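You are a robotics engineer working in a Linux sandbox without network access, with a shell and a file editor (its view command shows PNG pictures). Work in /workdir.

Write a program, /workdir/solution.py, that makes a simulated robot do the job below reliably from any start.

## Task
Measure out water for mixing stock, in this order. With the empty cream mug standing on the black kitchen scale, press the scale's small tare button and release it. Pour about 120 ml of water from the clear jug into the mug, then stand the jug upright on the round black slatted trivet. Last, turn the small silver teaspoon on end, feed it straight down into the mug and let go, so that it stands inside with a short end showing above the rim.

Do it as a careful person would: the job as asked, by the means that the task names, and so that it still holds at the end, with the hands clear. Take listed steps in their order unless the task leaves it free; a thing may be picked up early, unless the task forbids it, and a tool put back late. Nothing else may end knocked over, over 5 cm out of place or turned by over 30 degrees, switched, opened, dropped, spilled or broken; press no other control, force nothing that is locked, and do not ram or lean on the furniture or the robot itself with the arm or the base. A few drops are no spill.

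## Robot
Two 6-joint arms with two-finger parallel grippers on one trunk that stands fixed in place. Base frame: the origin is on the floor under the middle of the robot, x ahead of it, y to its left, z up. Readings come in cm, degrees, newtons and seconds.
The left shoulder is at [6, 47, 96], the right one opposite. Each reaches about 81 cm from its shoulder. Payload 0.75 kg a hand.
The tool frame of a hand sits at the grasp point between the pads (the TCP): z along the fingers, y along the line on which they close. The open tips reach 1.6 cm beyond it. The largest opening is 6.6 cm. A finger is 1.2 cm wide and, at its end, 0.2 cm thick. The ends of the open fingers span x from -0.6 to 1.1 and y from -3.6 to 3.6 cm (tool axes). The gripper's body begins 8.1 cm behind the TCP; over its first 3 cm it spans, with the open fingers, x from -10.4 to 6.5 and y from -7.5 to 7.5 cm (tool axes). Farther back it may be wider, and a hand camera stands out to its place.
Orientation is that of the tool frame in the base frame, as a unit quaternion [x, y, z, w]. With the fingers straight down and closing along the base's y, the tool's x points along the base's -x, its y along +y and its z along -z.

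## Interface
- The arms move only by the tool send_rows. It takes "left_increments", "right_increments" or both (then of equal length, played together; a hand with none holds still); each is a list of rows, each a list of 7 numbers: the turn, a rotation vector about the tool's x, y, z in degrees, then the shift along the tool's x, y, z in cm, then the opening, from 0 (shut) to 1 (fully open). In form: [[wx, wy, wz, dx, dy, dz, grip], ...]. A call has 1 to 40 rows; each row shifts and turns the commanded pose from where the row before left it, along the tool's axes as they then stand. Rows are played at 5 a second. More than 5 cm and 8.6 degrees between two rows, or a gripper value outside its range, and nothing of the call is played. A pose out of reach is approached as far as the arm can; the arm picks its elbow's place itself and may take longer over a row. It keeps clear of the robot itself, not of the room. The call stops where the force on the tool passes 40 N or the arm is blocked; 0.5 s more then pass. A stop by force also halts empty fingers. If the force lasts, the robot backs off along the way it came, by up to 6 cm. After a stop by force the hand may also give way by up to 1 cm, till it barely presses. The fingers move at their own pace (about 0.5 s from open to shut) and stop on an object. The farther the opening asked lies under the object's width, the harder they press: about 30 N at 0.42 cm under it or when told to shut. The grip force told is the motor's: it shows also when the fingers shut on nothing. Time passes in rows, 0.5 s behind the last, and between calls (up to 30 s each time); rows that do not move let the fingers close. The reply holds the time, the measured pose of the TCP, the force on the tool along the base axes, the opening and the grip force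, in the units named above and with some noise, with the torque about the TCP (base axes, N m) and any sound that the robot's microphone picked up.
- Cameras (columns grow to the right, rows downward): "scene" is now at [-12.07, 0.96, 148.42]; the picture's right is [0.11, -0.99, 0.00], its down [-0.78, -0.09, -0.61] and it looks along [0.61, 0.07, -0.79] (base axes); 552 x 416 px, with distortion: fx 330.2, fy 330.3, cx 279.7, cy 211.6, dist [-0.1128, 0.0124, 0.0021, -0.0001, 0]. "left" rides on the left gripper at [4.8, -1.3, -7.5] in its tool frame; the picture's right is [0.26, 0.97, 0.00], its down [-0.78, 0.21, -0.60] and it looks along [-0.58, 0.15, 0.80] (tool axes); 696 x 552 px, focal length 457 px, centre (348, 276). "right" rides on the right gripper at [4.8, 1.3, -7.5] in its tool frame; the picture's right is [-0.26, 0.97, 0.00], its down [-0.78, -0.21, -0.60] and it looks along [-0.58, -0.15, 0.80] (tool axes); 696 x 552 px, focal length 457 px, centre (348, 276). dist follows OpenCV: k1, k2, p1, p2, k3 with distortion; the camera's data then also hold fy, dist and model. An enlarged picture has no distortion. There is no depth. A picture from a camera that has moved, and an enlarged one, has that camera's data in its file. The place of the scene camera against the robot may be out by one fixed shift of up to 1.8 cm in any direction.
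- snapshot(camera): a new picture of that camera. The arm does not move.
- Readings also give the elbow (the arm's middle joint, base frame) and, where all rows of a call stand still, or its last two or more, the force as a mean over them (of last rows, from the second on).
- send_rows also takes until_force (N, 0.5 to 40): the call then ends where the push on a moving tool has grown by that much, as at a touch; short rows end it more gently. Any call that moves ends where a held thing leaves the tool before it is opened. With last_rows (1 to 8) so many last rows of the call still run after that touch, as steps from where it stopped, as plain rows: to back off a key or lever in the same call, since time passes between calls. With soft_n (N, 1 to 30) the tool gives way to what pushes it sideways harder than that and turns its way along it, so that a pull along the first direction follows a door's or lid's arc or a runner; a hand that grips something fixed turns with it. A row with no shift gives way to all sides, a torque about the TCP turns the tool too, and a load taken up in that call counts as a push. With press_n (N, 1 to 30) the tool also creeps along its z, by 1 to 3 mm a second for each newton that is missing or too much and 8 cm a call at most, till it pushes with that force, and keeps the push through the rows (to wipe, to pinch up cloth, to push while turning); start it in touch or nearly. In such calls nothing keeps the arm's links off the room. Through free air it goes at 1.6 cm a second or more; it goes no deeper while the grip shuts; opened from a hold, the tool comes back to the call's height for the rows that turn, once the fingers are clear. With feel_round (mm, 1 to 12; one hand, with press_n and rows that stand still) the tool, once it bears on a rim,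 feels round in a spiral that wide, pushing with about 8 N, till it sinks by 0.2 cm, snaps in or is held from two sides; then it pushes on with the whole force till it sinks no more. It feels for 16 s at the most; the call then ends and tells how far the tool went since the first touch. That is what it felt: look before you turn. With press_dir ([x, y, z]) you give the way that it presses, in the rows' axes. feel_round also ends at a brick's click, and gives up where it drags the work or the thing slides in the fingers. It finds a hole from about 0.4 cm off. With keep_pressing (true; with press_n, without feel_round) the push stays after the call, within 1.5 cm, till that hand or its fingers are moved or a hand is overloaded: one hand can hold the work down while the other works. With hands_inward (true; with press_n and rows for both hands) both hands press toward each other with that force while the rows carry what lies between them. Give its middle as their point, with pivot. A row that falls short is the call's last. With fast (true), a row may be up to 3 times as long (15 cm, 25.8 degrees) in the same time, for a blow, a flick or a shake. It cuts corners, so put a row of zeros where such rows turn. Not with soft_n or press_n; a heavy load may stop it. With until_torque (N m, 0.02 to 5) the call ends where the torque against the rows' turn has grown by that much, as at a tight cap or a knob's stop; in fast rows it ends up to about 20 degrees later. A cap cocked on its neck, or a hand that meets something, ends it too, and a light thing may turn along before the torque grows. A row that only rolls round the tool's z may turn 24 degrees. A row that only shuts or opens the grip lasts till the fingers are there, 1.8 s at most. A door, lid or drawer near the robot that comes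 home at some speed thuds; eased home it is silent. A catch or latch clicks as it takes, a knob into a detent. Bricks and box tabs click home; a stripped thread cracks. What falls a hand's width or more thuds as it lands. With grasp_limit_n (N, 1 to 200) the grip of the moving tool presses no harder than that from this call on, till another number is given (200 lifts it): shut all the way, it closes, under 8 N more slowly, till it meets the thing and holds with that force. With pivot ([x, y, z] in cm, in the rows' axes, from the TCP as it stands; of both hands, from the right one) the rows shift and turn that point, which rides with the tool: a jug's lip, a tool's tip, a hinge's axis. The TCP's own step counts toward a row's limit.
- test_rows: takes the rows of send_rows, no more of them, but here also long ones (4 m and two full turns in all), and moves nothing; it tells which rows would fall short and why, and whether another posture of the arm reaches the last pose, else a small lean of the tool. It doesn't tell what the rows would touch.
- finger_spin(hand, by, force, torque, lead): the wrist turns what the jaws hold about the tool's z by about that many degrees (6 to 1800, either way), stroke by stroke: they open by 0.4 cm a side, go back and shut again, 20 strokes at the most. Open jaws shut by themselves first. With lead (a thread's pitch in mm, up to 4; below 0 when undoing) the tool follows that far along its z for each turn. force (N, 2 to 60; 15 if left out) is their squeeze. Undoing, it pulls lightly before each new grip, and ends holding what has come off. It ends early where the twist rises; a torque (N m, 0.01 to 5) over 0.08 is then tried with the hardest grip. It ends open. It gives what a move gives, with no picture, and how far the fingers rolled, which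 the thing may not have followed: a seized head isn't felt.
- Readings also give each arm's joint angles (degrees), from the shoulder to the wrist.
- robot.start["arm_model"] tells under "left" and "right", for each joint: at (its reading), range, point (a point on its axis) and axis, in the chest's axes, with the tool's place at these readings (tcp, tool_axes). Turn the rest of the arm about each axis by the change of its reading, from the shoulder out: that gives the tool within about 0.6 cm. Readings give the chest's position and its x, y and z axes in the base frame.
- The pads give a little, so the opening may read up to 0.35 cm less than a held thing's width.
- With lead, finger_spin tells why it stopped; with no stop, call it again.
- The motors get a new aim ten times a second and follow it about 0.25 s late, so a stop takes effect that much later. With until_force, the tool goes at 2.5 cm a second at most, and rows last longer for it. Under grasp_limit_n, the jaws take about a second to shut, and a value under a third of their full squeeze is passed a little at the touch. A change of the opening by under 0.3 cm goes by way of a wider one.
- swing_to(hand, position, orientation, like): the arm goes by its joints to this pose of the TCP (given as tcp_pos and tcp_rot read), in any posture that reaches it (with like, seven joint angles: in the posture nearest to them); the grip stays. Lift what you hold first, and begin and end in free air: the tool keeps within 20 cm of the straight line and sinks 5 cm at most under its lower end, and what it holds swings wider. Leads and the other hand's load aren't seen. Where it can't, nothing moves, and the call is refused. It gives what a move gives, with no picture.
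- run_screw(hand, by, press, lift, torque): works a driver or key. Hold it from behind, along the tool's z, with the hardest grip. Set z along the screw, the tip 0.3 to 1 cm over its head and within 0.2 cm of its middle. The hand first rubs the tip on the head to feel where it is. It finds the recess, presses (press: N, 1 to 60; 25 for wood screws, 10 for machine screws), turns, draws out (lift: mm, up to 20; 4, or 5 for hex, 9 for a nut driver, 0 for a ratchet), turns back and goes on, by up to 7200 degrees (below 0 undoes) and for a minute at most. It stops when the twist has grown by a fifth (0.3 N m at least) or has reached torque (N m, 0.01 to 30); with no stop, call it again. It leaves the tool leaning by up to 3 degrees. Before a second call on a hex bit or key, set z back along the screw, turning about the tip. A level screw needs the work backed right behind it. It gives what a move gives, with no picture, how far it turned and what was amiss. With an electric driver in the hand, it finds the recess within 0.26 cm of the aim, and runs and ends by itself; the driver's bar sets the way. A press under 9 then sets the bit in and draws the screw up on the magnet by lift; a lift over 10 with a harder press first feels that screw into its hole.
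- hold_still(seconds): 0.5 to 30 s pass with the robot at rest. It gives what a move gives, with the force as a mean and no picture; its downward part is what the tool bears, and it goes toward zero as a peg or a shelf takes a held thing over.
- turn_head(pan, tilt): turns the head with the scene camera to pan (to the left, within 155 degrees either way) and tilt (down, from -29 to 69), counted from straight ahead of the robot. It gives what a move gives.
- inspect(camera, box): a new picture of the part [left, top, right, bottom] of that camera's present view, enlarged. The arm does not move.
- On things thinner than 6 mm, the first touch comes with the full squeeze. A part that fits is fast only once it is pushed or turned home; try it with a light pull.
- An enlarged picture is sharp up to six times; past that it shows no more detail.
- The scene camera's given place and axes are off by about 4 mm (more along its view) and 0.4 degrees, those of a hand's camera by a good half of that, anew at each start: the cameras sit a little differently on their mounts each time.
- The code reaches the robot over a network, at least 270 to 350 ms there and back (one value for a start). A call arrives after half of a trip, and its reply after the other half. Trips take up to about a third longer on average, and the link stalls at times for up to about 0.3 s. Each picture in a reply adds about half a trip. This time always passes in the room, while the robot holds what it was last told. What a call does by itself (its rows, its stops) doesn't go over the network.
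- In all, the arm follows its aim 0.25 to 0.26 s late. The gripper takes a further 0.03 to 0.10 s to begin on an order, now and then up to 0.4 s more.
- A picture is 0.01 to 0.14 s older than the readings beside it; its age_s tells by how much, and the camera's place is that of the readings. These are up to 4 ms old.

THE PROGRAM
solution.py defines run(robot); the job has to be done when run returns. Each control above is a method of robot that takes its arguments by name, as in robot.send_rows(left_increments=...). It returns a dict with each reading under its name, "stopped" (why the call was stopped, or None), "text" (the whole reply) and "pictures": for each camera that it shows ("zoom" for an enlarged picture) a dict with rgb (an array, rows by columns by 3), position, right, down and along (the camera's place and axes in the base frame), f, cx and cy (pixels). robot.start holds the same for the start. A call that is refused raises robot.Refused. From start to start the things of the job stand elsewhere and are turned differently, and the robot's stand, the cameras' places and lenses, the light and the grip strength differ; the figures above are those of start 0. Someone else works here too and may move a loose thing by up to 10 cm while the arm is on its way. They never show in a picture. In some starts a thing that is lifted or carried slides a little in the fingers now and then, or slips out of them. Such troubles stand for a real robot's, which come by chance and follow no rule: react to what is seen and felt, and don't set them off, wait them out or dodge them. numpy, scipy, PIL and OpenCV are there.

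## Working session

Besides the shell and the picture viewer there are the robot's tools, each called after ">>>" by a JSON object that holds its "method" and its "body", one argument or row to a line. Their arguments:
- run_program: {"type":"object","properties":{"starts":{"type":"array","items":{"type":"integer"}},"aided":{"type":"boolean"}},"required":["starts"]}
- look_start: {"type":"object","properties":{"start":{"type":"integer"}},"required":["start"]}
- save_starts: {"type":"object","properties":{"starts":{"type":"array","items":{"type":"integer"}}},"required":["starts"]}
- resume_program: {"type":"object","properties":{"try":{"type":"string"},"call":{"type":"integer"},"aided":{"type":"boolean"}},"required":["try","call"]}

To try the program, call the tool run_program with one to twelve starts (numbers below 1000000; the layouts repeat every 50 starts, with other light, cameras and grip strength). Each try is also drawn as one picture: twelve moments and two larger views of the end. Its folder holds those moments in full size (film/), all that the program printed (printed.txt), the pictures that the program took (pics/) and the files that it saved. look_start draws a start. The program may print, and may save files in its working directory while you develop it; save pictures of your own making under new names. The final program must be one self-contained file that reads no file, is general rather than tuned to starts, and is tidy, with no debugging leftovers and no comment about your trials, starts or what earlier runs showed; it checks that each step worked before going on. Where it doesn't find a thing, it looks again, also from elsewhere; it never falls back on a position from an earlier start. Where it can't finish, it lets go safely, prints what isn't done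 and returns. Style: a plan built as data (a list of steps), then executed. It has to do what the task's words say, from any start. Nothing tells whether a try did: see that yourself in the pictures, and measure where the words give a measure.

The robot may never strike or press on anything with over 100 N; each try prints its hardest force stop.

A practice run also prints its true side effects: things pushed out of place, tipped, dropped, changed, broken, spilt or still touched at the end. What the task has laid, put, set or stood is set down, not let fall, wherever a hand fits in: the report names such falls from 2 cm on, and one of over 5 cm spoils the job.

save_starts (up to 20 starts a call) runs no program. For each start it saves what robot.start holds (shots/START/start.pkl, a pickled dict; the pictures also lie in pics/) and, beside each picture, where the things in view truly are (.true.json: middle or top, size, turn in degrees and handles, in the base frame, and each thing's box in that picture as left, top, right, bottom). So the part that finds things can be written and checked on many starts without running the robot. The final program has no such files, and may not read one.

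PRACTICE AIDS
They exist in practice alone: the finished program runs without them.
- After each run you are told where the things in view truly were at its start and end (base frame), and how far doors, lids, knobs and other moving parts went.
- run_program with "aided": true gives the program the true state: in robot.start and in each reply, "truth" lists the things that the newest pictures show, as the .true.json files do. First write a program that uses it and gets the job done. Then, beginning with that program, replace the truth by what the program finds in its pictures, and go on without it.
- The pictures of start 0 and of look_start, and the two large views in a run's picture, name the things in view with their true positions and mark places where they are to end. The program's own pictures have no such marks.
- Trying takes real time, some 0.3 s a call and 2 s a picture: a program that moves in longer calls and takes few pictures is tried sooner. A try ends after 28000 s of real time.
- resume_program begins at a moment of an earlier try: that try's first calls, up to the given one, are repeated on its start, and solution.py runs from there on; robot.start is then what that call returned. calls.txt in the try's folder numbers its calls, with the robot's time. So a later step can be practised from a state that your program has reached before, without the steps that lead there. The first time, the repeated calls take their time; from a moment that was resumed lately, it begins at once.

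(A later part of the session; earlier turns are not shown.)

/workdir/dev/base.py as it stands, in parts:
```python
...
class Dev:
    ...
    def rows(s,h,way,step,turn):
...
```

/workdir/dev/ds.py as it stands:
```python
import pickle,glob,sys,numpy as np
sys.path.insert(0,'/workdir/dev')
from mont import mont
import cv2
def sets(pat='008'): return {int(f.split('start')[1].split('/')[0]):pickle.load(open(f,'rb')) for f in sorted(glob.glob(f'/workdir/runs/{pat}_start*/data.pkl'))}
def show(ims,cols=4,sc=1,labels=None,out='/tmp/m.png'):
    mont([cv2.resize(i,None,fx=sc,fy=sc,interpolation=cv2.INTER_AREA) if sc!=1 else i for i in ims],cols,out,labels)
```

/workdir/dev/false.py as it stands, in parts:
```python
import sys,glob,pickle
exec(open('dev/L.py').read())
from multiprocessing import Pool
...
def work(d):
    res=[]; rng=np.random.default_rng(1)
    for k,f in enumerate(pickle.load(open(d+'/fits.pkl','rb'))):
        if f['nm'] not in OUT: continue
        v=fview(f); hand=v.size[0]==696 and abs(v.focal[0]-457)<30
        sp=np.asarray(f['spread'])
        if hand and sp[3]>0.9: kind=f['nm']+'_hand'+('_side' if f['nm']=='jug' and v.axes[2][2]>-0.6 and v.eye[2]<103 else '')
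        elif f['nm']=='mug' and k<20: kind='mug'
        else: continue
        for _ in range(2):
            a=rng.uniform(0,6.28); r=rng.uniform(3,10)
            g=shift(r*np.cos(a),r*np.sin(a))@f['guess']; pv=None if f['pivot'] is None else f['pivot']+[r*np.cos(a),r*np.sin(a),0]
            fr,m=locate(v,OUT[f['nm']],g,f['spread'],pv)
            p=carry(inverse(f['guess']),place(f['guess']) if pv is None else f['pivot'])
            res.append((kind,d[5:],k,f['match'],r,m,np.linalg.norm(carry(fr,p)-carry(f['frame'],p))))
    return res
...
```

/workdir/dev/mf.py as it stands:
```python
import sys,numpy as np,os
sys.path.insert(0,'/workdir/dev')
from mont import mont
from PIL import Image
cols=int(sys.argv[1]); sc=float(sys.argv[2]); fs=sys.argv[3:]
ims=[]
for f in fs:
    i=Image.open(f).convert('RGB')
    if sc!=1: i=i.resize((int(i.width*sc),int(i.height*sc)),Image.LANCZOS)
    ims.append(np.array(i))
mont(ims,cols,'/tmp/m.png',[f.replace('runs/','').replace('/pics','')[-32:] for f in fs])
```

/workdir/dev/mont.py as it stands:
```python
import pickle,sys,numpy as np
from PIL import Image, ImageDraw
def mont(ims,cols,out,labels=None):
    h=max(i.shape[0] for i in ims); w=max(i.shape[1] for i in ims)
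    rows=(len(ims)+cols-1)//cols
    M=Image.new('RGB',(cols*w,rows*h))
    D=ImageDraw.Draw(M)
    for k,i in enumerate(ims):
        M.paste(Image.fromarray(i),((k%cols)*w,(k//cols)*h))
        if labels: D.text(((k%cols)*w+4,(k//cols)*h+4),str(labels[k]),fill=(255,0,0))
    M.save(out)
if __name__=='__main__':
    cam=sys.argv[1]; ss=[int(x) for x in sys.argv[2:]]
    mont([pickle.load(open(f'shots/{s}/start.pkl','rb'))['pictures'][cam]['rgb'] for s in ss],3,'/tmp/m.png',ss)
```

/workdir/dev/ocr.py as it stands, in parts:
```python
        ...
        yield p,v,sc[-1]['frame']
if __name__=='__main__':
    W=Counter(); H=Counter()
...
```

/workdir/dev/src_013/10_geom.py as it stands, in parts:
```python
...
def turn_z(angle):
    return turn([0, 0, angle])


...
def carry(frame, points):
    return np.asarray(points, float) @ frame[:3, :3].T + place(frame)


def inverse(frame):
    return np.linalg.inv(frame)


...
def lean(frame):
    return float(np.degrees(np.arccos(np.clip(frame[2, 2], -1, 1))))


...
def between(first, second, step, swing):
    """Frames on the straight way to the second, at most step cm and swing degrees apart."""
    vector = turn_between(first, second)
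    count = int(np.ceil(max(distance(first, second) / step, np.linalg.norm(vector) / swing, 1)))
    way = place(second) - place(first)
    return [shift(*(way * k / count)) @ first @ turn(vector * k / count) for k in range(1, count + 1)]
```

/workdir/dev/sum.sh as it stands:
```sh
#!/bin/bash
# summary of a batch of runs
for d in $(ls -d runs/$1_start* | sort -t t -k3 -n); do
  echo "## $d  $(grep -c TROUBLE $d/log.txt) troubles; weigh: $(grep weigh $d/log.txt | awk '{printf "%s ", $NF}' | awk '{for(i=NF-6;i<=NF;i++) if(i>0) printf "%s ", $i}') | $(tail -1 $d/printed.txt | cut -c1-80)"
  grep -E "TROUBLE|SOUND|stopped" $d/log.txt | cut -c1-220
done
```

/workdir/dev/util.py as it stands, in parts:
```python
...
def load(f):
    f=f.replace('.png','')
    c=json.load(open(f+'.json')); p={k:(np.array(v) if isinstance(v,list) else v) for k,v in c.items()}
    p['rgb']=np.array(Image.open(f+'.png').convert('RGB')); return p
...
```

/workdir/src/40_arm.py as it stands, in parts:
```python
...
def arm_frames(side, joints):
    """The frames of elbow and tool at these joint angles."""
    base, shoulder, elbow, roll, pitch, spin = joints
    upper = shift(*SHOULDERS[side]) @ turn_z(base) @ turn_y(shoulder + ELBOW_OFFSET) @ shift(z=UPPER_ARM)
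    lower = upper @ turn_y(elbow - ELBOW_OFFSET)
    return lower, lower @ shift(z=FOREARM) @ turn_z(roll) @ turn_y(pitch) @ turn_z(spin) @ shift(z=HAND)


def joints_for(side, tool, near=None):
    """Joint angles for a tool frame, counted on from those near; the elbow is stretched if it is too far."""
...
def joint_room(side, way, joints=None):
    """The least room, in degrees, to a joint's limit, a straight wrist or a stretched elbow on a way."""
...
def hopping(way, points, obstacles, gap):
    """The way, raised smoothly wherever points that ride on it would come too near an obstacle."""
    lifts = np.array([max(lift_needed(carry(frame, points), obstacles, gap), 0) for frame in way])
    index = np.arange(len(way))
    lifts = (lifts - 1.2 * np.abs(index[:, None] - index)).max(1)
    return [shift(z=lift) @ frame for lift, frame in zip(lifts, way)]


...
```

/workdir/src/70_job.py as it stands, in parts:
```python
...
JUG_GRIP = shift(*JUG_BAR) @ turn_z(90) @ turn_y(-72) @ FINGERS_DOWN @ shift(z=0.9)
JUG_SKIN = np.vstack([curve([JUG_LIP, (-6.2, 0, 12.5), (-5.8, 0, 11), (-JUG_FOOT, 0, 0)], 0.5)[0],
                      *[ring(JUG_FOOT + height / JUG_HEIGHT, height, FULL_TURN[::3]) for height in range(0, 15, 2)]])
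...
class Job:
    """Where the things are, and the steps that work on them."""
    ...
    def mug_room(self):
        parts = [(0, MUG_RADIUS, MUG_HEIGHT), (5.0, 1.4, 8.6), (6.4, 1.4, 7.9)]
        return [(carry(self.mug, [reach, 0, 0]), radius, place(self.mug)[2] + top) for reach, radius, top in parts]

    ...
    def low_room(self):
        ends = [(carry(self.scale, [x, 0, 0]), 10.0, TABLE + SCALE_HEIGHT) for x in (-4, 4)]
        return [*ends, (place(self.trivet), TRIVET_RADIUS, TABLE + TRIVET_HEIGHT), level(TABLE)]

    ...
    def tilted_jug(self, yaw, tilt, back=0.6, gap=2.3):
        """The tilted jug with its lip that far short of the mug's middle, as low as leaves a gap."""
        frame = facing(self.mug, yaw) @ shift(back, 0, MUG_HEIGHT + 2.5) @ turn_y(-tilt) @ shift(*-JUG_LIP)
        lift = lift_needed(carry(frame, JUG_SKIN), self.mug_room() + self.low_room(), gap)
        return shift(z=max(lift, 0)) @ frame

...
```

```bash
cd /workdir; dev/sum.sh 014; sed -n '/=== lift the jug/,/=== stand the jug/p' runs/014_start25/log.txt | cut -c1-250
```

```text
## runs/014_start3  0 troubles; weigh: 122 121 121 121 121 536 145  | Done, with 121 g of water in the mug.
## runs/014_start7  0 troubles; weigh: 116 116 117 116 116 241 140  | Done, with 116 g of water in the mug.
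## runs/014_start19  2 troubles; weigh: 117 117 118 118 117 176 141  | Done, with 117 g of water in the mug.
[165 249.7]   left rows 8 pos [37.14, 26.51, 87.43] F [4.4, -1.5, 2.2] w 0.0 q [33.1, 13.2, 0.0, 110.0, 0.6, 58.2, 160.3] stopped in row 5 (left hand): the held thing left the tool; the commanded pose is now the measured
[165 249.7] TROUBLE the left arm was stopped: stopped in row 5 (left hand): the held thing left the tool; the commanded pose is now the measured one
[177 274.9] TROUBLE the hand's camera does not show the thing where it was
## runs/014_start23  0 troubles; weigh: 120 120 120 120 120 349 144  | Done, with 120 g of water in the mug.
## runs/014_start24  0 troubles; weigh: 121 121 122 121 121 203 145  | Done, with 121 g of water in the mug.
## runs/014_start25  0 troubles; weigh: 119 119 119 119 119 407 143  | Done, with 119 g of water in the mug.
## runs/014_start26  0 troubles; weigh: 126 125 125 125 125 148 149  | Done, with 125 g of water in the mug.
## runs/014_start27  0 troubles; weigh: 118 118 118 118 118 144 142  | Done, with 118 g of water in the mug.
## runs/014_start28  0 troubles; weigh: 119 119 119 119 119 349 143  | Done, with 118 g of water in the mug.
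## runs/014_start29  0 troubles; weigh: 116 117 116 116 116 202 140  | Done, with 116 g of water in the mug.
## runs/014_start30  0 troubles; weigh: 120 119 119 119 119 458 143  | Done, with 119 g of water in the mug.
## runs/014_start31  5 troubles; weigh: 0  | Not done: lift the jug; pour 120 ml into the mug; stand the jug on the trivet; p
[ 43  80.7]   right rows 26 pos [19.51, -40.55, 105.19] F [0.0, 0.4, -10.5] w 6.6 q [117.1, -44.3, 0.0, 154.8, -57.0, 116.8, 125.3] stopped in row 26 (right hand): the arm was blocked (arm near the robot's body); the com
[ 43  80.7] TROUBLE the right arm was stopped: stopped in row 26 (right hand): the arm was blocked (arm near the robot's body); the commanded pose is now the measured one
[ 51  89.0] TROUBLE the hand's camera does not show the thing where it was
[ 59  97.8] TROUBLE the hand's camera does not show the thing where it was
[ 78 119.0] TROUBLE the fingers missed the jug's handle
[ 98 142.2] TROUBLE the fingers missed the jug's handle
[ 44  89.0] === lift the jug
[ 45  96.8]   right rows 25 pos [22.48, -25.12, 98.16] F [-0.2, 1.9, 5.0] w 6.6 q [93.5, 2.0, 0.0, 134.3, -63.0, 91.4, 140.4]  
[ 46  97.8]   right rows 1 pos [22.5, -25.08, 97.69] F [-1.8, 0.9, 5.7] w 6.6 q [93.5, 2.4, 0.0, 134.7, -63.0, 90.4, 140.5]  
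[ 47  97.8] fit#12 jug m=0.64 at [ 35.9 -20.   84.8] yaw -105 lean 1 moved [ 0.2  0.7 -0.2] [0.6 0.  2.6] ctr [ 35.4 -21.6  92.1] | water jug:[35.5, -21.8, 92.2] yaw -107.0 tilt 0 z [85.0, 99.5]
[ 48 100.7]   right rows 6 pos [27.18, -27.79, 95.28] F [-0.7, 12.2, -6.6] w 6.6 q [83.4, 2.1, 0.0, 142.7, -72.9, 80.6, 143.1]  
[ 49 101.8]   right rows 1 pos [27.3, -27.77, 95.78] F [-1.4, 8.3, -7.7] w 6.6 q [83.2, 0.7, 0.0, 142.8, -73.3, 80.3, 143.0]  
[ 50 101.8] fit#13 jug m=0.61 at [ 35.9 -20.   85. ] yaw -104 lean 1 moved [-0.  -0.1  0.1] [-0.1  0.7  0.1] ctr [ 35.4 -21.7  92.2] | water jug:[35.5, -21.8, 92.2] yaw -107.0 tilt 0 z [85.0, 99.5]
[ 51 104.3]   right rows 3 pos [30.1, -28.57, 95.52] F [-0.6, 3.2, 5.0] w 3.2 q [76.2, 0.5, 0.0, 143.8, -79.2, 76.0, 144.9]  
[ 52 105.3]   right rows 1 pos [30.16, -28.64, 95.0] F [0.2, 2.4, 6.1] w 3.2 q [76.1, 1.7, 0.0, 144.1, -79.7, 75.7, 145.6]  
[ 53 107.2]   right rows 5 pos [34.01, -29.77, 93.38] F [-4.4, -3.6, 5.7] w 3.2 q [66.5, 5.4, 0.0, 144.3, -89.0, 70.2, 148.5]  
[ 54 108.2]   right rows 1 pos [34.14, -29.79, 93.38] F [-5.2, -7.1, 1.5] w 3.2 q [66.2, 5.5, 0.0, 144.2, -89.1, 70.2, 148.5]  
[ 55 109.2]   right rows 1 pos [34.21, -29.62, 93.5] F [-3.5, -8.7, -0.7] w 3.2 q [66.2, 5.5, 0.0, 143.6, -88.6, 70.2, 147.7]  
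[ 56 110.8]   right rows 3 pos [34.21, -29.57, 93.51] F [-4.7, -5.4, -0.3] w 0.51 q [66.2, 5.5, 0.0, 143.4, -88.4, 70.2, 148.1]  
[ 57 113.1]   right rows 7 pos [34.1, -29.98, 96.04] F [3.8, 9.0, -14.4] w 0.48 q [65.9, -0.8, 0.0, 143.6, -86.7, 69.7, 142.2]  
[ 58 113.1] fit#14 jug m=0.71 at [ 34.9 -21.4  87.2] yaw -106 lean 4 moved [-0.3  0.2  0.3] [-1.9 -4.5  0.5] ctr [ 34.9 -22.6  94.5] | water jug:[35.2, -22.2, 94.3] yaw -106.0 tilt 4 z [86.4, 102.2]
[ 58 113.1] fit#15 jug m=0.72 at [ 34.8 -21.4  87.3] yaw -107 lean 5 moved [-0.5  0.3  0.5] [-2.1 -5.  -0.1] ctr [ 34.7 -22.6  94.7] | water jug:[35.2, -22.2, 94.3] yaw -106.0 tilt 4 z [86.4, 102.2]
[ 58 113.1] === pour 120 ml into the mug
[ 59 113.1] fit#16 panel m=0.74 at [36.1  1.7 85. ] yaw -0 lean 0 moved [-0. -0.  0.] [ 0.  0. -0.]  | kitchen scale:[36.3, 2.0, 85.9] yaw -90.0 tilt 0 z [85.0, 86.8]
[ 60 113.1] fit#17 mug m=0.50 at [37.9  1.7 86.8] yaw -0 lean 0 moved [0. 0. 0.] [0. 0. 0.]  | mug:[38.1, 0.2, 91.5] yaw -90.0 tilt 0 z [86.8, 96.3]
[ 61 122.7]   right rows 28 pos [41.79, -16.03, 112.07] F [-5.5, -13.3, -8.8] w 0.44 q [61.0, -1.1, 0.0, 108.9, -85.0, 54.8, 71.7]  
[ 62 122.7] weigh 0
[ 63 122.7] weigh 0
[ 64 122.7] fit#18 mug m=0.54 at [37.9  1.7 86.8] yaw -90 lean 0 moved [-0.  0.  0.] [0. 0. 0.]  | mug:[38.1, 0.2, 91.5] yaw -90.0 tilt 0 z [86.8, 96.3]
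[ 65 122.7] fit#19 jug m=0.54 at [ 38.8 -14.4  99.4] yaw -80 lean 35 moved [-0.5 -0.7 -0.8] [-5.   0.4  0.8] ctr [ 38.9 -11.6 106.3] | water jug:[39.4, -11.3, 105.8] yaw -79.0 tilt 34 z [94.4, 117.2]
[ 65 122.7] fit#20 jug m=0.57 at [ 38.7 -14.5  99.3] yaw -79 lean 35 moved [-0.  -0.7 -0.9] [-8.3 -0.   1.2] ctr [ 39.2 -11.6 106.1] | water jug:[39.4, -11.3, 105.8] yaw -79.0 tilt 34 z [94.4, 117.2]
[ 66 127.5]   right rows 5 pos [42.7, -13.79, 110.07] F [-3.6, -10.4, -4.5] w 0.44 q [61.5, 4.6, 0.0, 108.7, -93.6, 55.6, 74.4]  
[ 67 127.5] weigh 0
[ 68 127.5] fit#21 mug m=0.54 at [37.9  1.7 86.8] yaw -90 lean 0 moved [ 0. -0.  0.] [0. 0. 0.]  | mug:[38.1, 0.2, 91.5] yaw -90.0 tilt 0 z [86.8, 96.3]
[ 69 127.5] fit#22 jug m=0.68 at [ 40.6 -13.7  97. ] yaw -80 lean 42 moved [ 0.3  0.  -0.1] [-2.7 -0.4 -0.2] ctr [ 40.3 -10.2 103.5] | water jug:[40.7, -9.9, 103.1] yaw -79.0 tilt 41 z [91.7, 114.4]
[ 69 127.5] fit#23 jug m=0.68 at [ 40.8 -13.7  96.7] yaw -79 lean 41 moved [ 0.7  0.  -0.4] [-2.8 -0.   0.8] ctr [ 40.6 -10.2 103.3] | water jug:[40.7, -9.9, 103.1] yaw -79.0 tilt 41 z [91.7, 114.4]
[ 70 131.5]   right rows 3 pos [42.25, -12.98, 110.66] F [0.9, -0.1, 1.8] w 0.44 q [62.5, 4.9, 0.0, 109.2, -97.7, 56.2, 74.2]  
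[ 71 131.5] weigh 0
[ 72 131.5] fit#24 mug m=0.56 at [37.9  1.7 86.8] yaw -90 lean 0 moved [-0. -0.  0.] [0. 0. 0.]  | mug:[38.1, 0.2, 91.5] yaw -90.0 tilt 0 z [86.8, 96.3]
[ 73 131.5] fit#25 jug m=0.69 at [ 40.8 -13.7  97.3] yaw -80 lean 45 moved [ 0.1 -0.1 -0.1] [-0.3  0.   0.2] ctr [ 40.2  -9.8 103.7] | water jug:[40.5, -9.6, 103.3] yaw -79.0 tilt 44 z [92.0, 114.5]
[ 73 131.5] fit#26 jug m=0.68 at [ 41.  -13.7  97.2] yaw -79 lean 45 moved [ 0.3 -0.1 -0.3] [-0.3  0.2  1. ] ctr [ 40.3  -9.8 103.5] | water jug:[40.5, -9.6, 103.3] yaw -79.0 tilt 44 z [92.0, 114.5]
[ 74 135.3]   right rows 3 pos [41.9, -12.69, 110.17] F [-2.0, -7.2, -3.3] w 0.44 q [63.4, 5.6, 0.0, 109.3, -97.7, 57.6, 70.9]  
[ 75 135.3] weigh 0
[ 76 135.3] fit#27 mug m=0.52 at [37.9  1.7 86.8] yaw -90 lean 0 moved [-0.  0.  0.] [0. 0. 0.]  | mug:[38.1, 0.2, 91.5] yaw -90.0 tilt 0 z [86.8, 96.3]
[ 77 135.3] fit#28 jug m=0.68 at [ 40.6 -14.4  96.9] yaw -80 lean 49 moved [ 0. -0. -0.] [-0.1  0.3 -0. ] ctr [ 39.9 -10.1 102.9] | water jug:[40.2, -9.8, 102.5] yaw -79.0 tilt 48 z [91.2, 113.8]
[ 77 135.3] fit#29 jug m=0.68 at [ 40.7 -14.4  96.9] yaw -79 lean 49 moved [ 0.1 -0.  -0.1] [0.  0.3 0.4] ctr [ 39.9 -10.1 102.9] | water jug:[40.2, -9.8, 102.5] yaw -79.0 tilt 48 z [91.2, 113.8]
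[ 78 139.3]   right rows 2 pos [41.8, -12.27, 110.36] F [-5.6, -13.4, -5.5] w 0.44 q [63.8, 6.0, 0.0, 108.5, -97.5, 57.8, 68.0]  
[ 79 139.3] weigh 0
[ 80 140.8]   right rows 1 pos [41.9, -12.02, 110.7] F [-5.2, -15.4, -6.2] w 0.44 q [63.9, 6.6, 0.0, 107.2, -97.0, 58.5, 65.9]  
[ 81 140.8] weigh 0
[ 82 142.3]   right rows 1 pos [41.86, -11.82, 110.64] F [-4.9, -16.1, -7.1] w 0.44 q [64.2, 6.9, 0.0, 106.9, -96.8, 58.7, 65.3]  
[ 83 142.3] weigh 0
[ 84 143.8]   right rows 1 pos [41.88, -11.66, 110.7] F [-6.0, -9.5, -5.8] w 0.44 q [64.2, 7.1, 0.0, 106.5, -96.6, 58.6, 63.7]  
[ 85 143.8] weigh 0
[ 86 145.4]   right rows 1 pos [41.81, -11.63, 110.67] F [-5.6, -14.5, -6.0] w 0.44 q [64.4, 7.2, 0.0, 106.4, -96.6, 59.0, 63.4]  
[ 87 145.4] weigh 0
[ 88 146.9]   right rows 1 pos [41.79, -11.31, 110.91] F [-5.7, -15.3, -6.5] w 0.44 q [64.7, 7.6, 0.0, 105.6, -96.6, 59.5, 62.0]  
[ 89 146.9] weigh 0
[ 90 148.3]   right rows 1 pos [41.73, -11.25, 110.97] F [-4.2, -8.8, -5.4] w 0.44 q [64.8, 7.7, 0.0, 105.5, -96.6, 59.6, 61.5]  
[ 91 148.3] weigh 0
[ 92 149.9]   right rows 1 pos [41.69, -11.06, 110.88] F [-5.3, -14.6, -7.2] w 0.44 q [65.0, 8.1, 0.0, 105.1, -96.3, 59.8, 59.9]  
[ 93 149.9] weigh 0
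[ 94 151.4]   right rows 1 pos [41.73, -10.95, 111.0] F [-5.0, -15.2, -6.7] w 0.44 q [65.0, 8.2, 0.0, 104.7, -96.2, 59.8, 59.6]  
[ 95 151.4] weigh 12
[ 96 151.4] weigh 13
[ 97 151.4] weigh 14
[ 98 154.1]   right rows 1 pos [41.66, -10.71, 111.03] F [-3.4, -14.7, -6.2] w 0.44 q [65.3, 8.5, 0.0, 104.1, -95.8, 60.1, 57.8]  
[ 99 154.1] weigh 18
[100 154.1] weigh 23
[101 154.1] weigh 27
[102 154.1] weigh 30
[103 157.2]   right rows 1 pos [41.61, -10.63, 111.14] F [-3.3, -10.8, -4.7] w 0.44 q [65.5, 8.6, 0.0, 104.0, -96.0, 60.5, 57.8]  
[104 157.2] weigh 37
[105 157.2] weigh 40
[106 157.2] weigh 43
[107 157.2] weigh 46
[108 157.2] weigh 48
[109 160.8]   right rows 1 pos [41.54, -10.35, 111.19] F [-4.7, -15.6, -5.8] w 0.44 q [65.7, 9.0, 0.0, 103.3, -95.6, 60.8, 55.7]  
[110 160.8] weigh 56
[111 160.8] weigh 60
[112 160.8] weigh 65
[113 160.8] weigh 67
[114 163.7]   right rows 1 pos [41.6, -10.29, 111.19] F [-4.1, -14.6, -5.1] w 0.44 q [65.8, 9.5, 0.0, 102.7, -95.4, 61.4, 54.9]  
[115 163.7] weigh 77
[116 163.7] weigh 80
[117 163.7] weigh 84
[118 163.7] weigh 86
[119 163.7] weigh 88
[120 163.7] weigh 90
[121 163.7] weigh 92
[122 163.7] weigh 94
[123 163.7] weigh 95
[124 169.1]   right rows 1 pos [41.61, -10.23, 111.26] F [-1.9, -4.2, -3.3] w 0.44 q [65.9, 9.6, 0.0, 102.5, -95.4, 61.4, 54.7]  
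[125 169.1] weigh 100
[126 169.1] weigh 101
[127 171.1]   right rows 1 pos [41.58, -10.09, 111.23] F [-2.3, -3.4, -3.2] w 0.44 q [65.9, 9.6, 0.0, 102.5, -95.5, 61.1, 54.5]  
[128 171.1] weigh 103
[129 171.1] weigh 104
[130 173.0]   right rows 1 pos [41.6, -9.97, 111.36] F [-0.2, -3.4, -2.9] w 0.44 q [65.9, 9.6, 0.0, 102.5, -96.2, 61.0, 54.4]  
[131 173.0] weigh 110
[132 173.0] weigh 111
[133 175.0]   right rows 1 pos [41.46, -10.1, 111.22] F [-3.7, -13.7, -5.5] w 0.44 q [66.1, 9.6, 0.0, 102.5, -95.4, 61.6, 53.2]  
[134 175.0] weigh 116
[135 175.0] weigh 119
[136 177.4]   right rows 3 pos [41.94, -11.09, 111.61] F [6.8, 16.5, -5.1] w 0.44 q [64.6, 7.4, 0.0, 104.0, -94.9, 58.8, 59.8]  
[138 179.7] weigh 119
[139 186.1]   right rows 25 pos [44.55, -26.4, 99.75] F [1.3, 2.1, 5.3] w 0.37 q [39.8, 1.6, 0.0, 140.9, -145.1, 50.8, 165.3]  
[139 186.1] === stand the jug on the trivet
```

View /workdir/runs/014_start25/film.png

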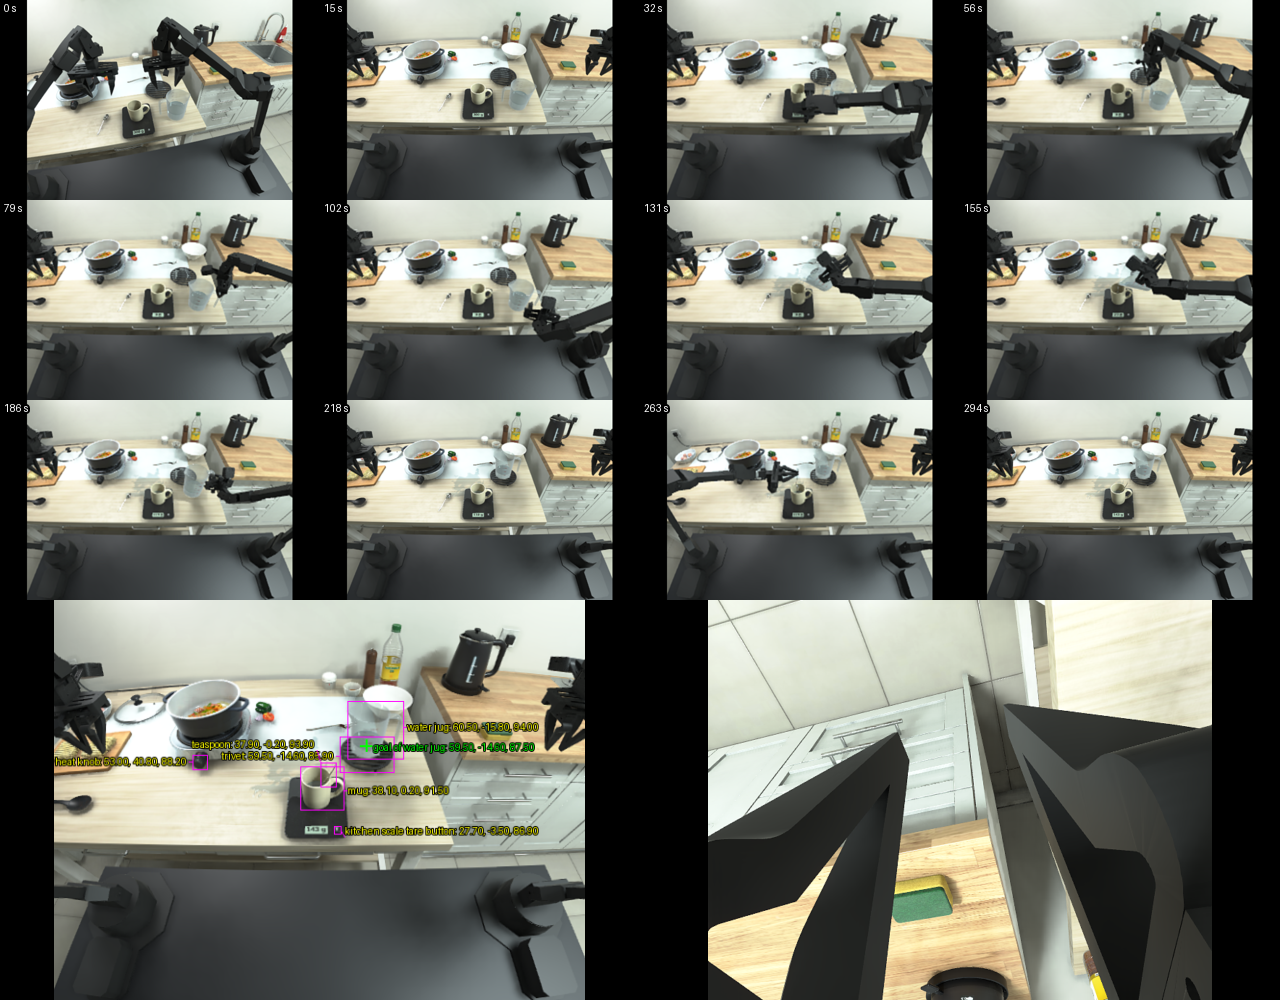

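```bash
cd /workdir; sed -n '/=== stand the jug/,/=== pick up/p' runs/014_start25/log.txt | cut -c1-270; ls runs/014_start25/film; grep -n "" runs/014_start25/calls.txt | sed -n 136,146p | cut -c1-200; python3 dev/mf.py 3 0.8 runs/014_start25/fit028_jug.jpg runs/014_start25/fit030_jug.jpg runs/014_start25/fit031_jug.jpg runs/014_start25/fit033_jug.jpg runs/014_start25/fit014_jug.jpg runs/014_start25/film/*186*
```

```text
[139 186.1] === stand the jug on the trivet
[140 190.2]   right rows 16 pos [59.79, -24.57, 99.07] F [-14.2, -8.2, -0.9] w 0.37 q [34.4, 24.7, 0.0, 104.4, -123.3, 45.3, 144.2]  
[141 190.2] fit#30 jug m=0.62 at [ 58.6 -15.4  89.7] yaw -95 lean 2 moved [-0.2 -0.   0.4] [-1.1  0.2 -0. ] ctr [ 58.6 -17.1  96.9] | water jug:[59.0, -16.7, 96.8] yaw -94.0 tilt 1 z [89.3, 104.3]
[141 190.2] fit#31 jug m=0.64 at [ 58.3 -15.3  89.8] yaw -96 lean 2 moved [-0.5  0.   0.5] [-1.3  0.2 -0.4] ctr [ 58.4 -17.   97.1] | water jug:[59.0, -16.7, 96.8] yaw -94.0 tilt 1 z [89.3, 104.3]
[142 190.2] fit#32 trivet m=0.69 at [ 59.4 -15.1  85. ] yaw -12 lean 0 moved [0. 0. 0.] [0. 0. 0.]  | trivet:[59.5, -14.6, 85.9] yaw 82.0 tilt 0 z [85.0, 86.8]
[143 193.7]   right rows 3 pos [60.57, -24.22, 97.29] F [-11.5, -9.5, 1.1] w 0.37 q [34.2, 28.4, 0.0, 103.0, -126.4, 47.2, 146.4]  
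[144 195.2]   right rows 3 pos [60.71, -24.16, 96.5] F [-8.6, -6.6, 4.0] w 0.37 q [34.2, 30.0, 0.0, 102.9, -128.2, 48.9, 149.8]  
[145 200.0]   right rows 20 pos [60.79, -24.15, 96.4] F [-5.6, -4.1, 5.6] w 0.37 q [34.2, 30.5, 0.0, 102.8, -129.0, 49.9, 151.7]  
[146 202.5]   right rows 3 pos [60.8, -24.14, 96.41] F [-1.0, -1.9, 1.0] w 3.16 q [34.2, 30.5, 0.0, 102.8, -129.0, 49.9, 151.6]  
[147 204.7]   right rows 7 pos [52.08, -23.45, 98.16] F [11.3, 8.0, -6.7] w 3.16 q [42.9, 19.2, 0.0, 118.1, -121.9, 56.5, 150.7]  
[148 212.6]   right rows 35 pos [27.51, -45.37, 117.06] F [0.9, 2.1, -7.0] w 3.16 q [3.7, -23.2, 0.0, 91.5, 0.7, 111.6, 4.3]  
[149 212.6] fit#33 jug m=0.54 at [ 60.4 -14.7  86.8] yaw -93 lean 0 moved [ 0.1 -0.   0. ] [ 0.   0.  -0.9] ctr [ 60.3 -16.3  94. ] | water jug:[60.5, -15.8, 94.0] yaw -94.0 tilt 0 z [86.8, 101.3]
[150 212.6] fit#34 trivet m=0.59 at [ 59.4 -15.1  85. ] yaw -12 lean 0 moved [-0. -0.  0.] [0. 0. 0.]  | trivet:[59.5, -14.6, 85.9] yaw 82.0 tilt 0 z [85.0, 86.8]
[150 212.6] === pick up the teaspoon
00_0s.png
01_15s.png
02_32s.png
03_56s.png
04_79s.png
05_102s.png
06_131s.png
07_155s.png
08_186s.png
09_218s.png
10_263s.png
11_294s.png
136:136 177.4 s send_rows
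137:137 179.7 s hold_still
138:138 180.0 s inspect
139:139 186.1 s send_rows
140:140 190.2 s send_rows
141:141 190.6 s inspect
142:142 191.9 s inspect
143:143 193.7 s send_rows
144:144 195.2 s send_rows
145:145 200.0 s send_rows
146:146 202.5 s send_rows
```

View /tmp/m.png

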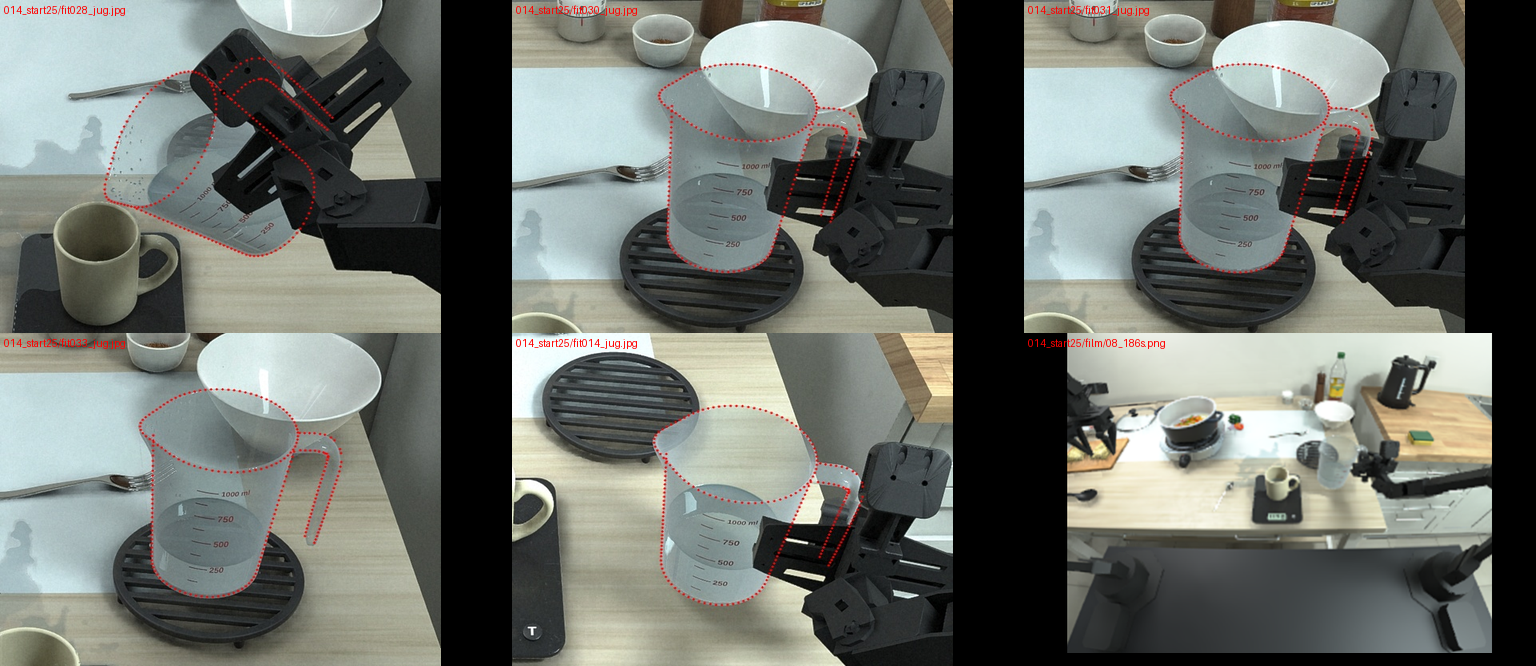

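```bash
cd /workdir; python3 dev/mf.py 3 0.9 runs/014_start25/fit017_mug.jpg runs/014_start25/fit018_mug.jpg runs/014_start25/fit019_jug.jpg runs/014_start25/fit022_jug.jpg runs/014_start25/fit025_jug.jpg runs/014_start25/film/06*; grep -h -A4 "=== pour" runs/014_start*/log.txt | grep "right rows" | cut -c1-170
```

```text
[ 63 127.8]   right rows 29 pos [38.19, -9.94, 112.69] F [-4.7, -16.8, -9.5] w 0.55 q [70.4, 6.2, 0.0, 98.9, -81.7, 64.6, 71.3]  
[ 42  80.6]   right rows 26 pos [37.35, -9.65, 112.61] F [-3.9, -15.9, -9.7] w 0.58 q [71.3, 5.8, 0.0, 97.5, -77.5, 65.1, 64.1]  
[ 57 109.9]   right rows 30 pos [45.51, -11.77, 112.62] F [-9.2, -17.3, -10.3] w 0.41 q [60.0, 10.2, 0.0, 92.5, -79.8, 57.4, 65.0]  
[ 61 122.7]   right rows 28 pos [41.79, -16.03, 112.07] F [-5.5, -13.3, -8.8] w 0.44 q [61.0, -1.1, 0.0, 108.9, -85.0, 54.8, 71.7]  
[ 56 110.1]   right rows 31 pos [49.75, -9.99, 113.91] F [-11.2, -18.4, -11.6] w 0.51 q [56.4, 16.9, 0.0, 81.2, -78.4, 54.9, 52.9]  
[ 60 110.3]   right rows 30 pos [43.32, -8.44, 112.29] F [-6.7, -16.8, -10.7] w 0.56 q [64.6, 13.9, 0.0, 86.6, -75.9, 62.3, 61.9]  
[ 54 112.6]   right rows 28 pos [45.54, -18.51, 112.89] F [-7.6, -12.5, -8.5] w 0.42 q [53.1, -2.0, 0.0, 108.4, -85.9, 46.9, 66.2]  
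[ 45  80.5]   right rows 29 pos [37.11, -13.27, 112.15] F [-4.5, -15.9, -9.7] w 0.98 q [70.2, 0.6, 0.0, 105.5, -79.6, 65.1, 64.4]  
[ 57 108.0]   right rows 30 pos [45.62, -16.53, 113.83] F [-8.2, -13.8, -9.9] w 0.44 q [55.5, 1.1, 0.0, 104.4, -87.7, 50.3, 70.1]  
[ 61 120.8]   right rows 30 pos [50.48, -7.9, 113.96] F [-9.3, -18.0, -9.3] w 0.44 q [56.5, 19.4, 0.0, 78.4, -80.4, 52.0, 56.0]  
[ 61 123.7]   right rows 29 pos [43.5, -10.4, 113.76] F [-6.9, -16.6, -9.5] w 0.49 q [63.0, 9.0, 0.0, 92.9, -81.2, 58.4, 66.3]  
```

View /tmp/m.png

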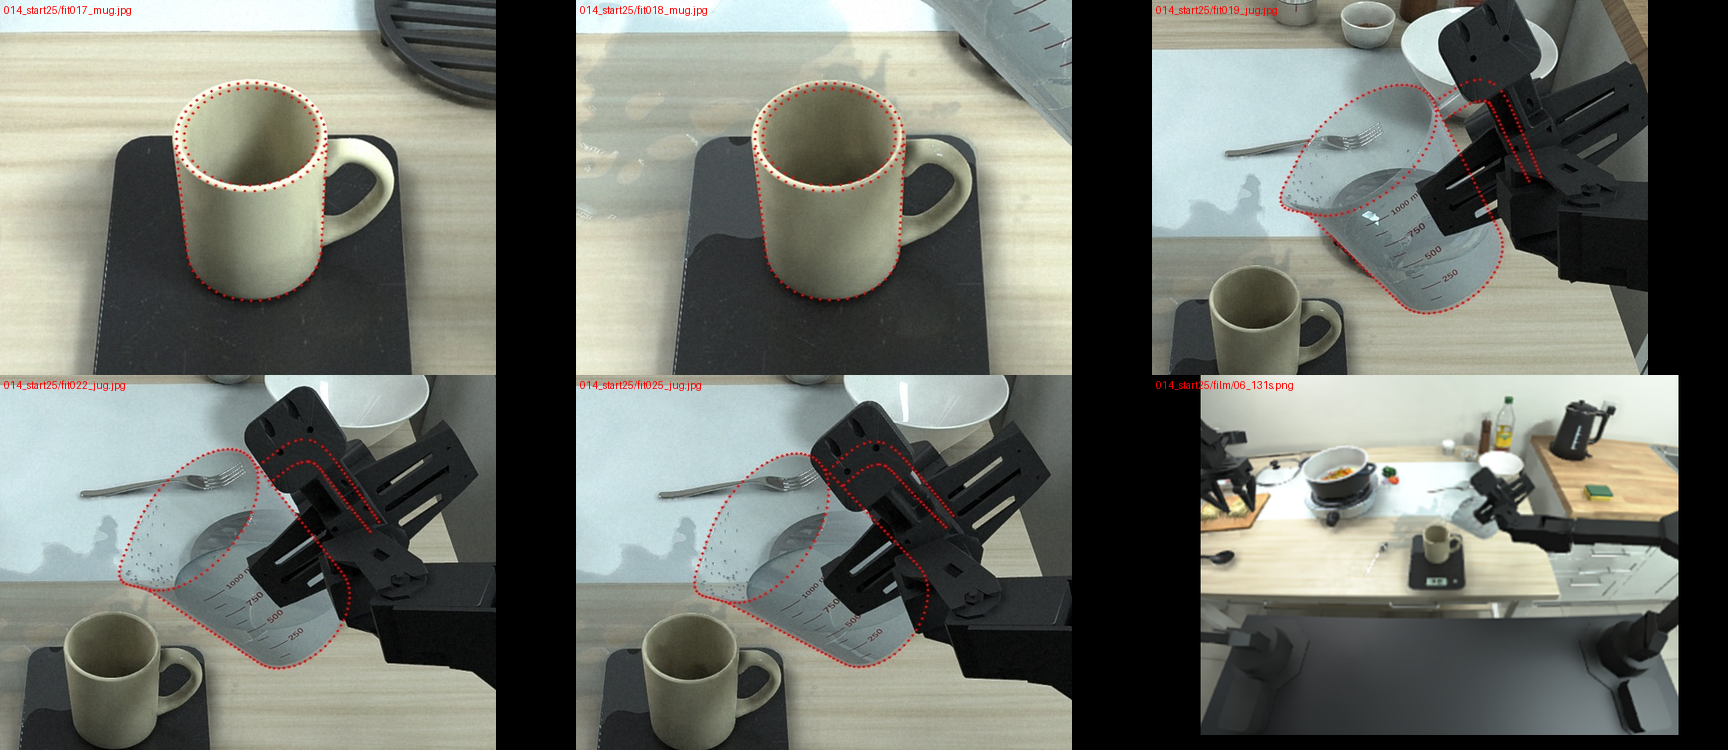

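```bash
cd /workdir; cat > dev/slosh.py <<'E'
exec(open('dev/L.py').read())
import re
class R0: pass
def mkjob(d):
    Fs=pickle.load(open(d+'/fits.pkl','rb')); L=open(d+'/log.txt').read()
    pre=L[:L.index('=== pour')]; k=int(re.findall(r'fit#(\d+) jug',pre)[-1])
    q=[float(x) for x in re.findall(r'right rows.* q \[([^\]]+)\]',pre)[-1].split(',')]
    tool=arm_frames('right',np.delete(q,2))[1]
    j=Job.__new__(Job); fits=Fs[k-1],Fs[k]; jug=fits[int(fits[1]['match']>fits[0]['match']+0.05)]['frame']
    j.jug_in_hand=inverse(tool)@jug; j.scale=Fs[k+1]['frame']; j.mug=Fs[k+2]['frame']@turn_z(-90); j.trivet=Fs[3]['frame']
    return j,tool,jug
def slosh(frames,hz=2.83,zeta=0.02):
    P=np.array([carry(f,[0,0,3.5]) for f in frames]); P=np.vstack([P,[P[-1]]*5]); t=np.arange(len(P))*0.2
    tt=np.arange(0,t[-1],0.005); X=np.column_stack([np.interp(tt,t,c) for c in P.T[:2]])/100
    w=2*np.pi*hz; a=np.diff(np.vstack([X[:1],X]),2,axis=0)/0.005**2; th=np.zeros(2); v=np.zeros(2); m=0
    for ai in a: v+=0.005*(w*w*(ai/9.81-th)-2*zeta*w*v); th+=0.005*v; m=max(m,np.hypot(*th))
    return np.degrees(m)
if __name__=='__main__':
  for d in sorted(glob.glob('runs/01[34]_start*')):
    if '=== pour' not in open(d+'/log.txt').read(): continue
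    j,tool,jug=mkjob(d)
    st=lambda yaw:[j.tilted_jug(yaw,t,b,3.5) for t,b in ((0,13),(15,8),(28,3),(36,0.6))]
    yaw=max(range(-100,-59,5),key=lambda yaw:min(joint_room("right",[x@JUG_GRIP for x in st(yaw)+[j.tilted_jug(yaw,t) for t in(55,68)]]),15)-abs(yaw+78)/8)
    way=[jug]
    for g in st(yaw): way+=between(way[-1],g,1.2,2.5)
    way=hopping(way,JUG_SKIN,j.mug_room()+j.low_room(),2.5)[1:]
    W=[tool]
    for g in way: W+=between(W[-1],g@inverse(j.jug_in_hand),2.0,4.0)
    fr=[w@j.jug_in_hand for w in W]; P=np.array([carry(f,[0,0,3.5]) for f in fr])
    print(d,len(W)-1,[round(slosh(fr,h),1) for h in(2.2,2.5,2.8,3.1)])
    if d.endswith('014_start25'): print(np.column_stack([np.diff(P,axis=0),[lean(f) for f in fr[1:]],np.diff([joints_for('right',w) for w in W],axis=0)]).round(1))
E
python3 dev/slosh.py
```

```text
runs/013_start11 28 [np.float64(4.4), np.float64(7.6), np.float64(5.6), np.float64(6.2)]
runs/013_start12 29 [np.float64(5.0), np.float64(6.9), np.float64(6.1), np.float64(6.3)]
runs/013_start13 30 [np.float64(4.4), np.float64(6.0), np.float64(5.7), np.float64(6.3)]
runs/013_start15 31 [np.float64(4.3), np.float64(4.8), np.float64(5.3), np.float64(7.4)]
runs/013_start16 30 [np.float64(4.4), np.float64(5.0), np.float64(5.6), np.float64(6.2)]
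runs/013_start17 29 [np.float64(5.2), np.float64(4.0), np.float64(6.4), np.float64(6.4)]
runs/013_start18 28 [np.float64(3.0), np.float64(5.4), np.float64(3.8), np.float64(4.3)]
runs/013_start19 30 [np.float64(3.6), np.float64(4.7), np.float64(4.5), np.float64(5.0)]
runs/013_start20 29 [np.float64(4.6), np.float64(4.9), np.float64(5.6), np.float64(7.4)]
runs/013_start21 33 [np.float64(2.4), np.float64(2.7), np.float64(3.0), np.float64(3.3)]
runs/013_start22 28 [np.float64(4.2), np.float64(3.0), np.float64(5.1), np.float64(4.1)]
runs/013_start5 30 [np.float64(5.6), np.float64(4.5), np.float64(6.9), np.float64(6.8)]
runs/014_start19 29 [np.float64(3.8), np.float64(4.3), np.float64(4.8), np.float64(5.9)]
runs/014_start23 26 [np.float64(3.8), np.float64(3.3), np.float64(4.6), np.float64(4.1)]
runs/014_start24 30 [np.float64(4.7), np.float64(6.5), np.float64(5.8), np.float64(6.0)]
runs/014_start25 28 [np.float64(2.5), np.float64(4.1), np.float64(3.2), np.float64(3.5)]
[[ 0.6  0.3  0.6  4.  -2.2 -1.4  0.2 -3.3 -2.7 -1. ]
 [ 0.6  0.3 -0.   3.6 -2.3  0.   0.4 -4.1 -2.9  1. ]
 [ 0.6  0.3 -0.   3.2 -2.4  0.1  0.3 -4.4 -2.8  1.3]
 [ 0.6  0.3 -0.   2.8 -2.5  0.2  0.2 -4.7 -2.8  1.5]
 [ 0.6  0.3  0.1  2.4 -2.5  0.2 -0.  -4.8 -2.7  1.6]
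 [ 0.6  0.3  0.1  2.  -2.6  0.2 -0.2 -5.  -2.7  1.7]
 [ 0.6  0.3  0.1  1.6 -2.6  0.3 -0.4 -5.2 -2.6  2.1]
 [ 0.6  0.3  0.1  1.2 -2.6  0.4 -0.5 -5.5 -2.5  2.4]
 [ 0.6  0.3  0.1  0.8 -2.5  0.6 -0.7 -5.8 -2.3  2.8]
 [ 0.6  0.3  0.1  0.4 -2.5  0.7 -0.9 -6.1 -2.1  3.2]
 [ 0.6  0.3  0.1  0.  -2.4  0.8 -1.1 -6.3 -1.9  3.5]
 [-0.1  0.4  0.2  2.5  1.7 -0.6 -1.2  4.5 -0.5 -6.1]
 [-0.1  0.4  0.2  5.   1.7 -0.4 -1.3  4.5 -0.2 -6.1]
 [-0.1  0.4  0.2  7.5  1.6 -0.3 -1.3  4.4  0.1 -6.1]
 [-0.1  0.4  0.2 10.   1.6 -0.1 -1.4  4.2  0.3 -5.9]
 [-0.1  0.4  0.2 12.5  1.6  0.  -1.5  4.   0.6 -5.8]
 [-0.1  0.4  0.2 15.   1.5  0.1 -1.5  3.7  0.8 -5.5]
 [-0.1  0.5  1.  16.9  1.4 -0.9 -2.   4.7  0.1 -6.7]
 [-0.1  0.5  1.  18.7  1.3 -0.6 -2.2  4.5  0.5 -6.5]
 [-0.1  0.5  1.  20.6  1.3 -0.4 -2.3  4.1  0.7 -6.2]
 [-0.1  0.5  1.  22.4  1.2 -0.3 -2.4  3.8  1.  -5.9]
 [-0.1  0.5  1.  24.3  1.2 -0.1 -2.5  3.4  1.2 -5.7]
 [-0.1  0.5  1.  26.1  1.2  0.1 -2.6  3.1  1.3 -5.4]
 [-0.1  0.5  1.  28.   1.1  0.2 -2.6  2.7  1.4 -5.1]
 [-0.1  0.4  0.5 30.   1.1  0.7 -2.1  1.6  1.5 -3.7]
 [-0.1  0.4  0.5 32.   1.   0.8 -2.1  1.4  1.5 -3.6]
 [-0.1  0.4  0.5 34.   1.   0.8 -2.2  1.2  1.5 -3.5]
 [-0.1  0.4  0.5 36.   0.9  0.9 -2.2  1.1  1.5 -3.4]]
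runs/014_start26 32 [np.float64(4.5), np.float64(5.1), np.float64(5.8), np.float64(6.6)]
runs/014_start27 30 [np.float64(3.7), np.float64(6.0), np.float64(4.7), np.float64(4.1)]
runs/014_start28 28 [np.float64(4.1), np.float64(6.8), np.float64(5.2), np.float64(5.8)]
runs/014_start29 29 [np.float64(4.7), np.float64(4.1), np.float64(5.8), np.float64(7.6)]
runs/014_start3 30 [np.float64(4.7), np.float64(6.6), np.float64(5.8), np.float64(6.1)]
runs/014_start30 30 [np.float64(3.1), np.float64(4.2), np.float64(4.0), np.float64(4.4)]
runs/014_start7 30 [np.float64(4.8), np.float64(5.2), np.float64(5.8), np.float64(7.7)]
```

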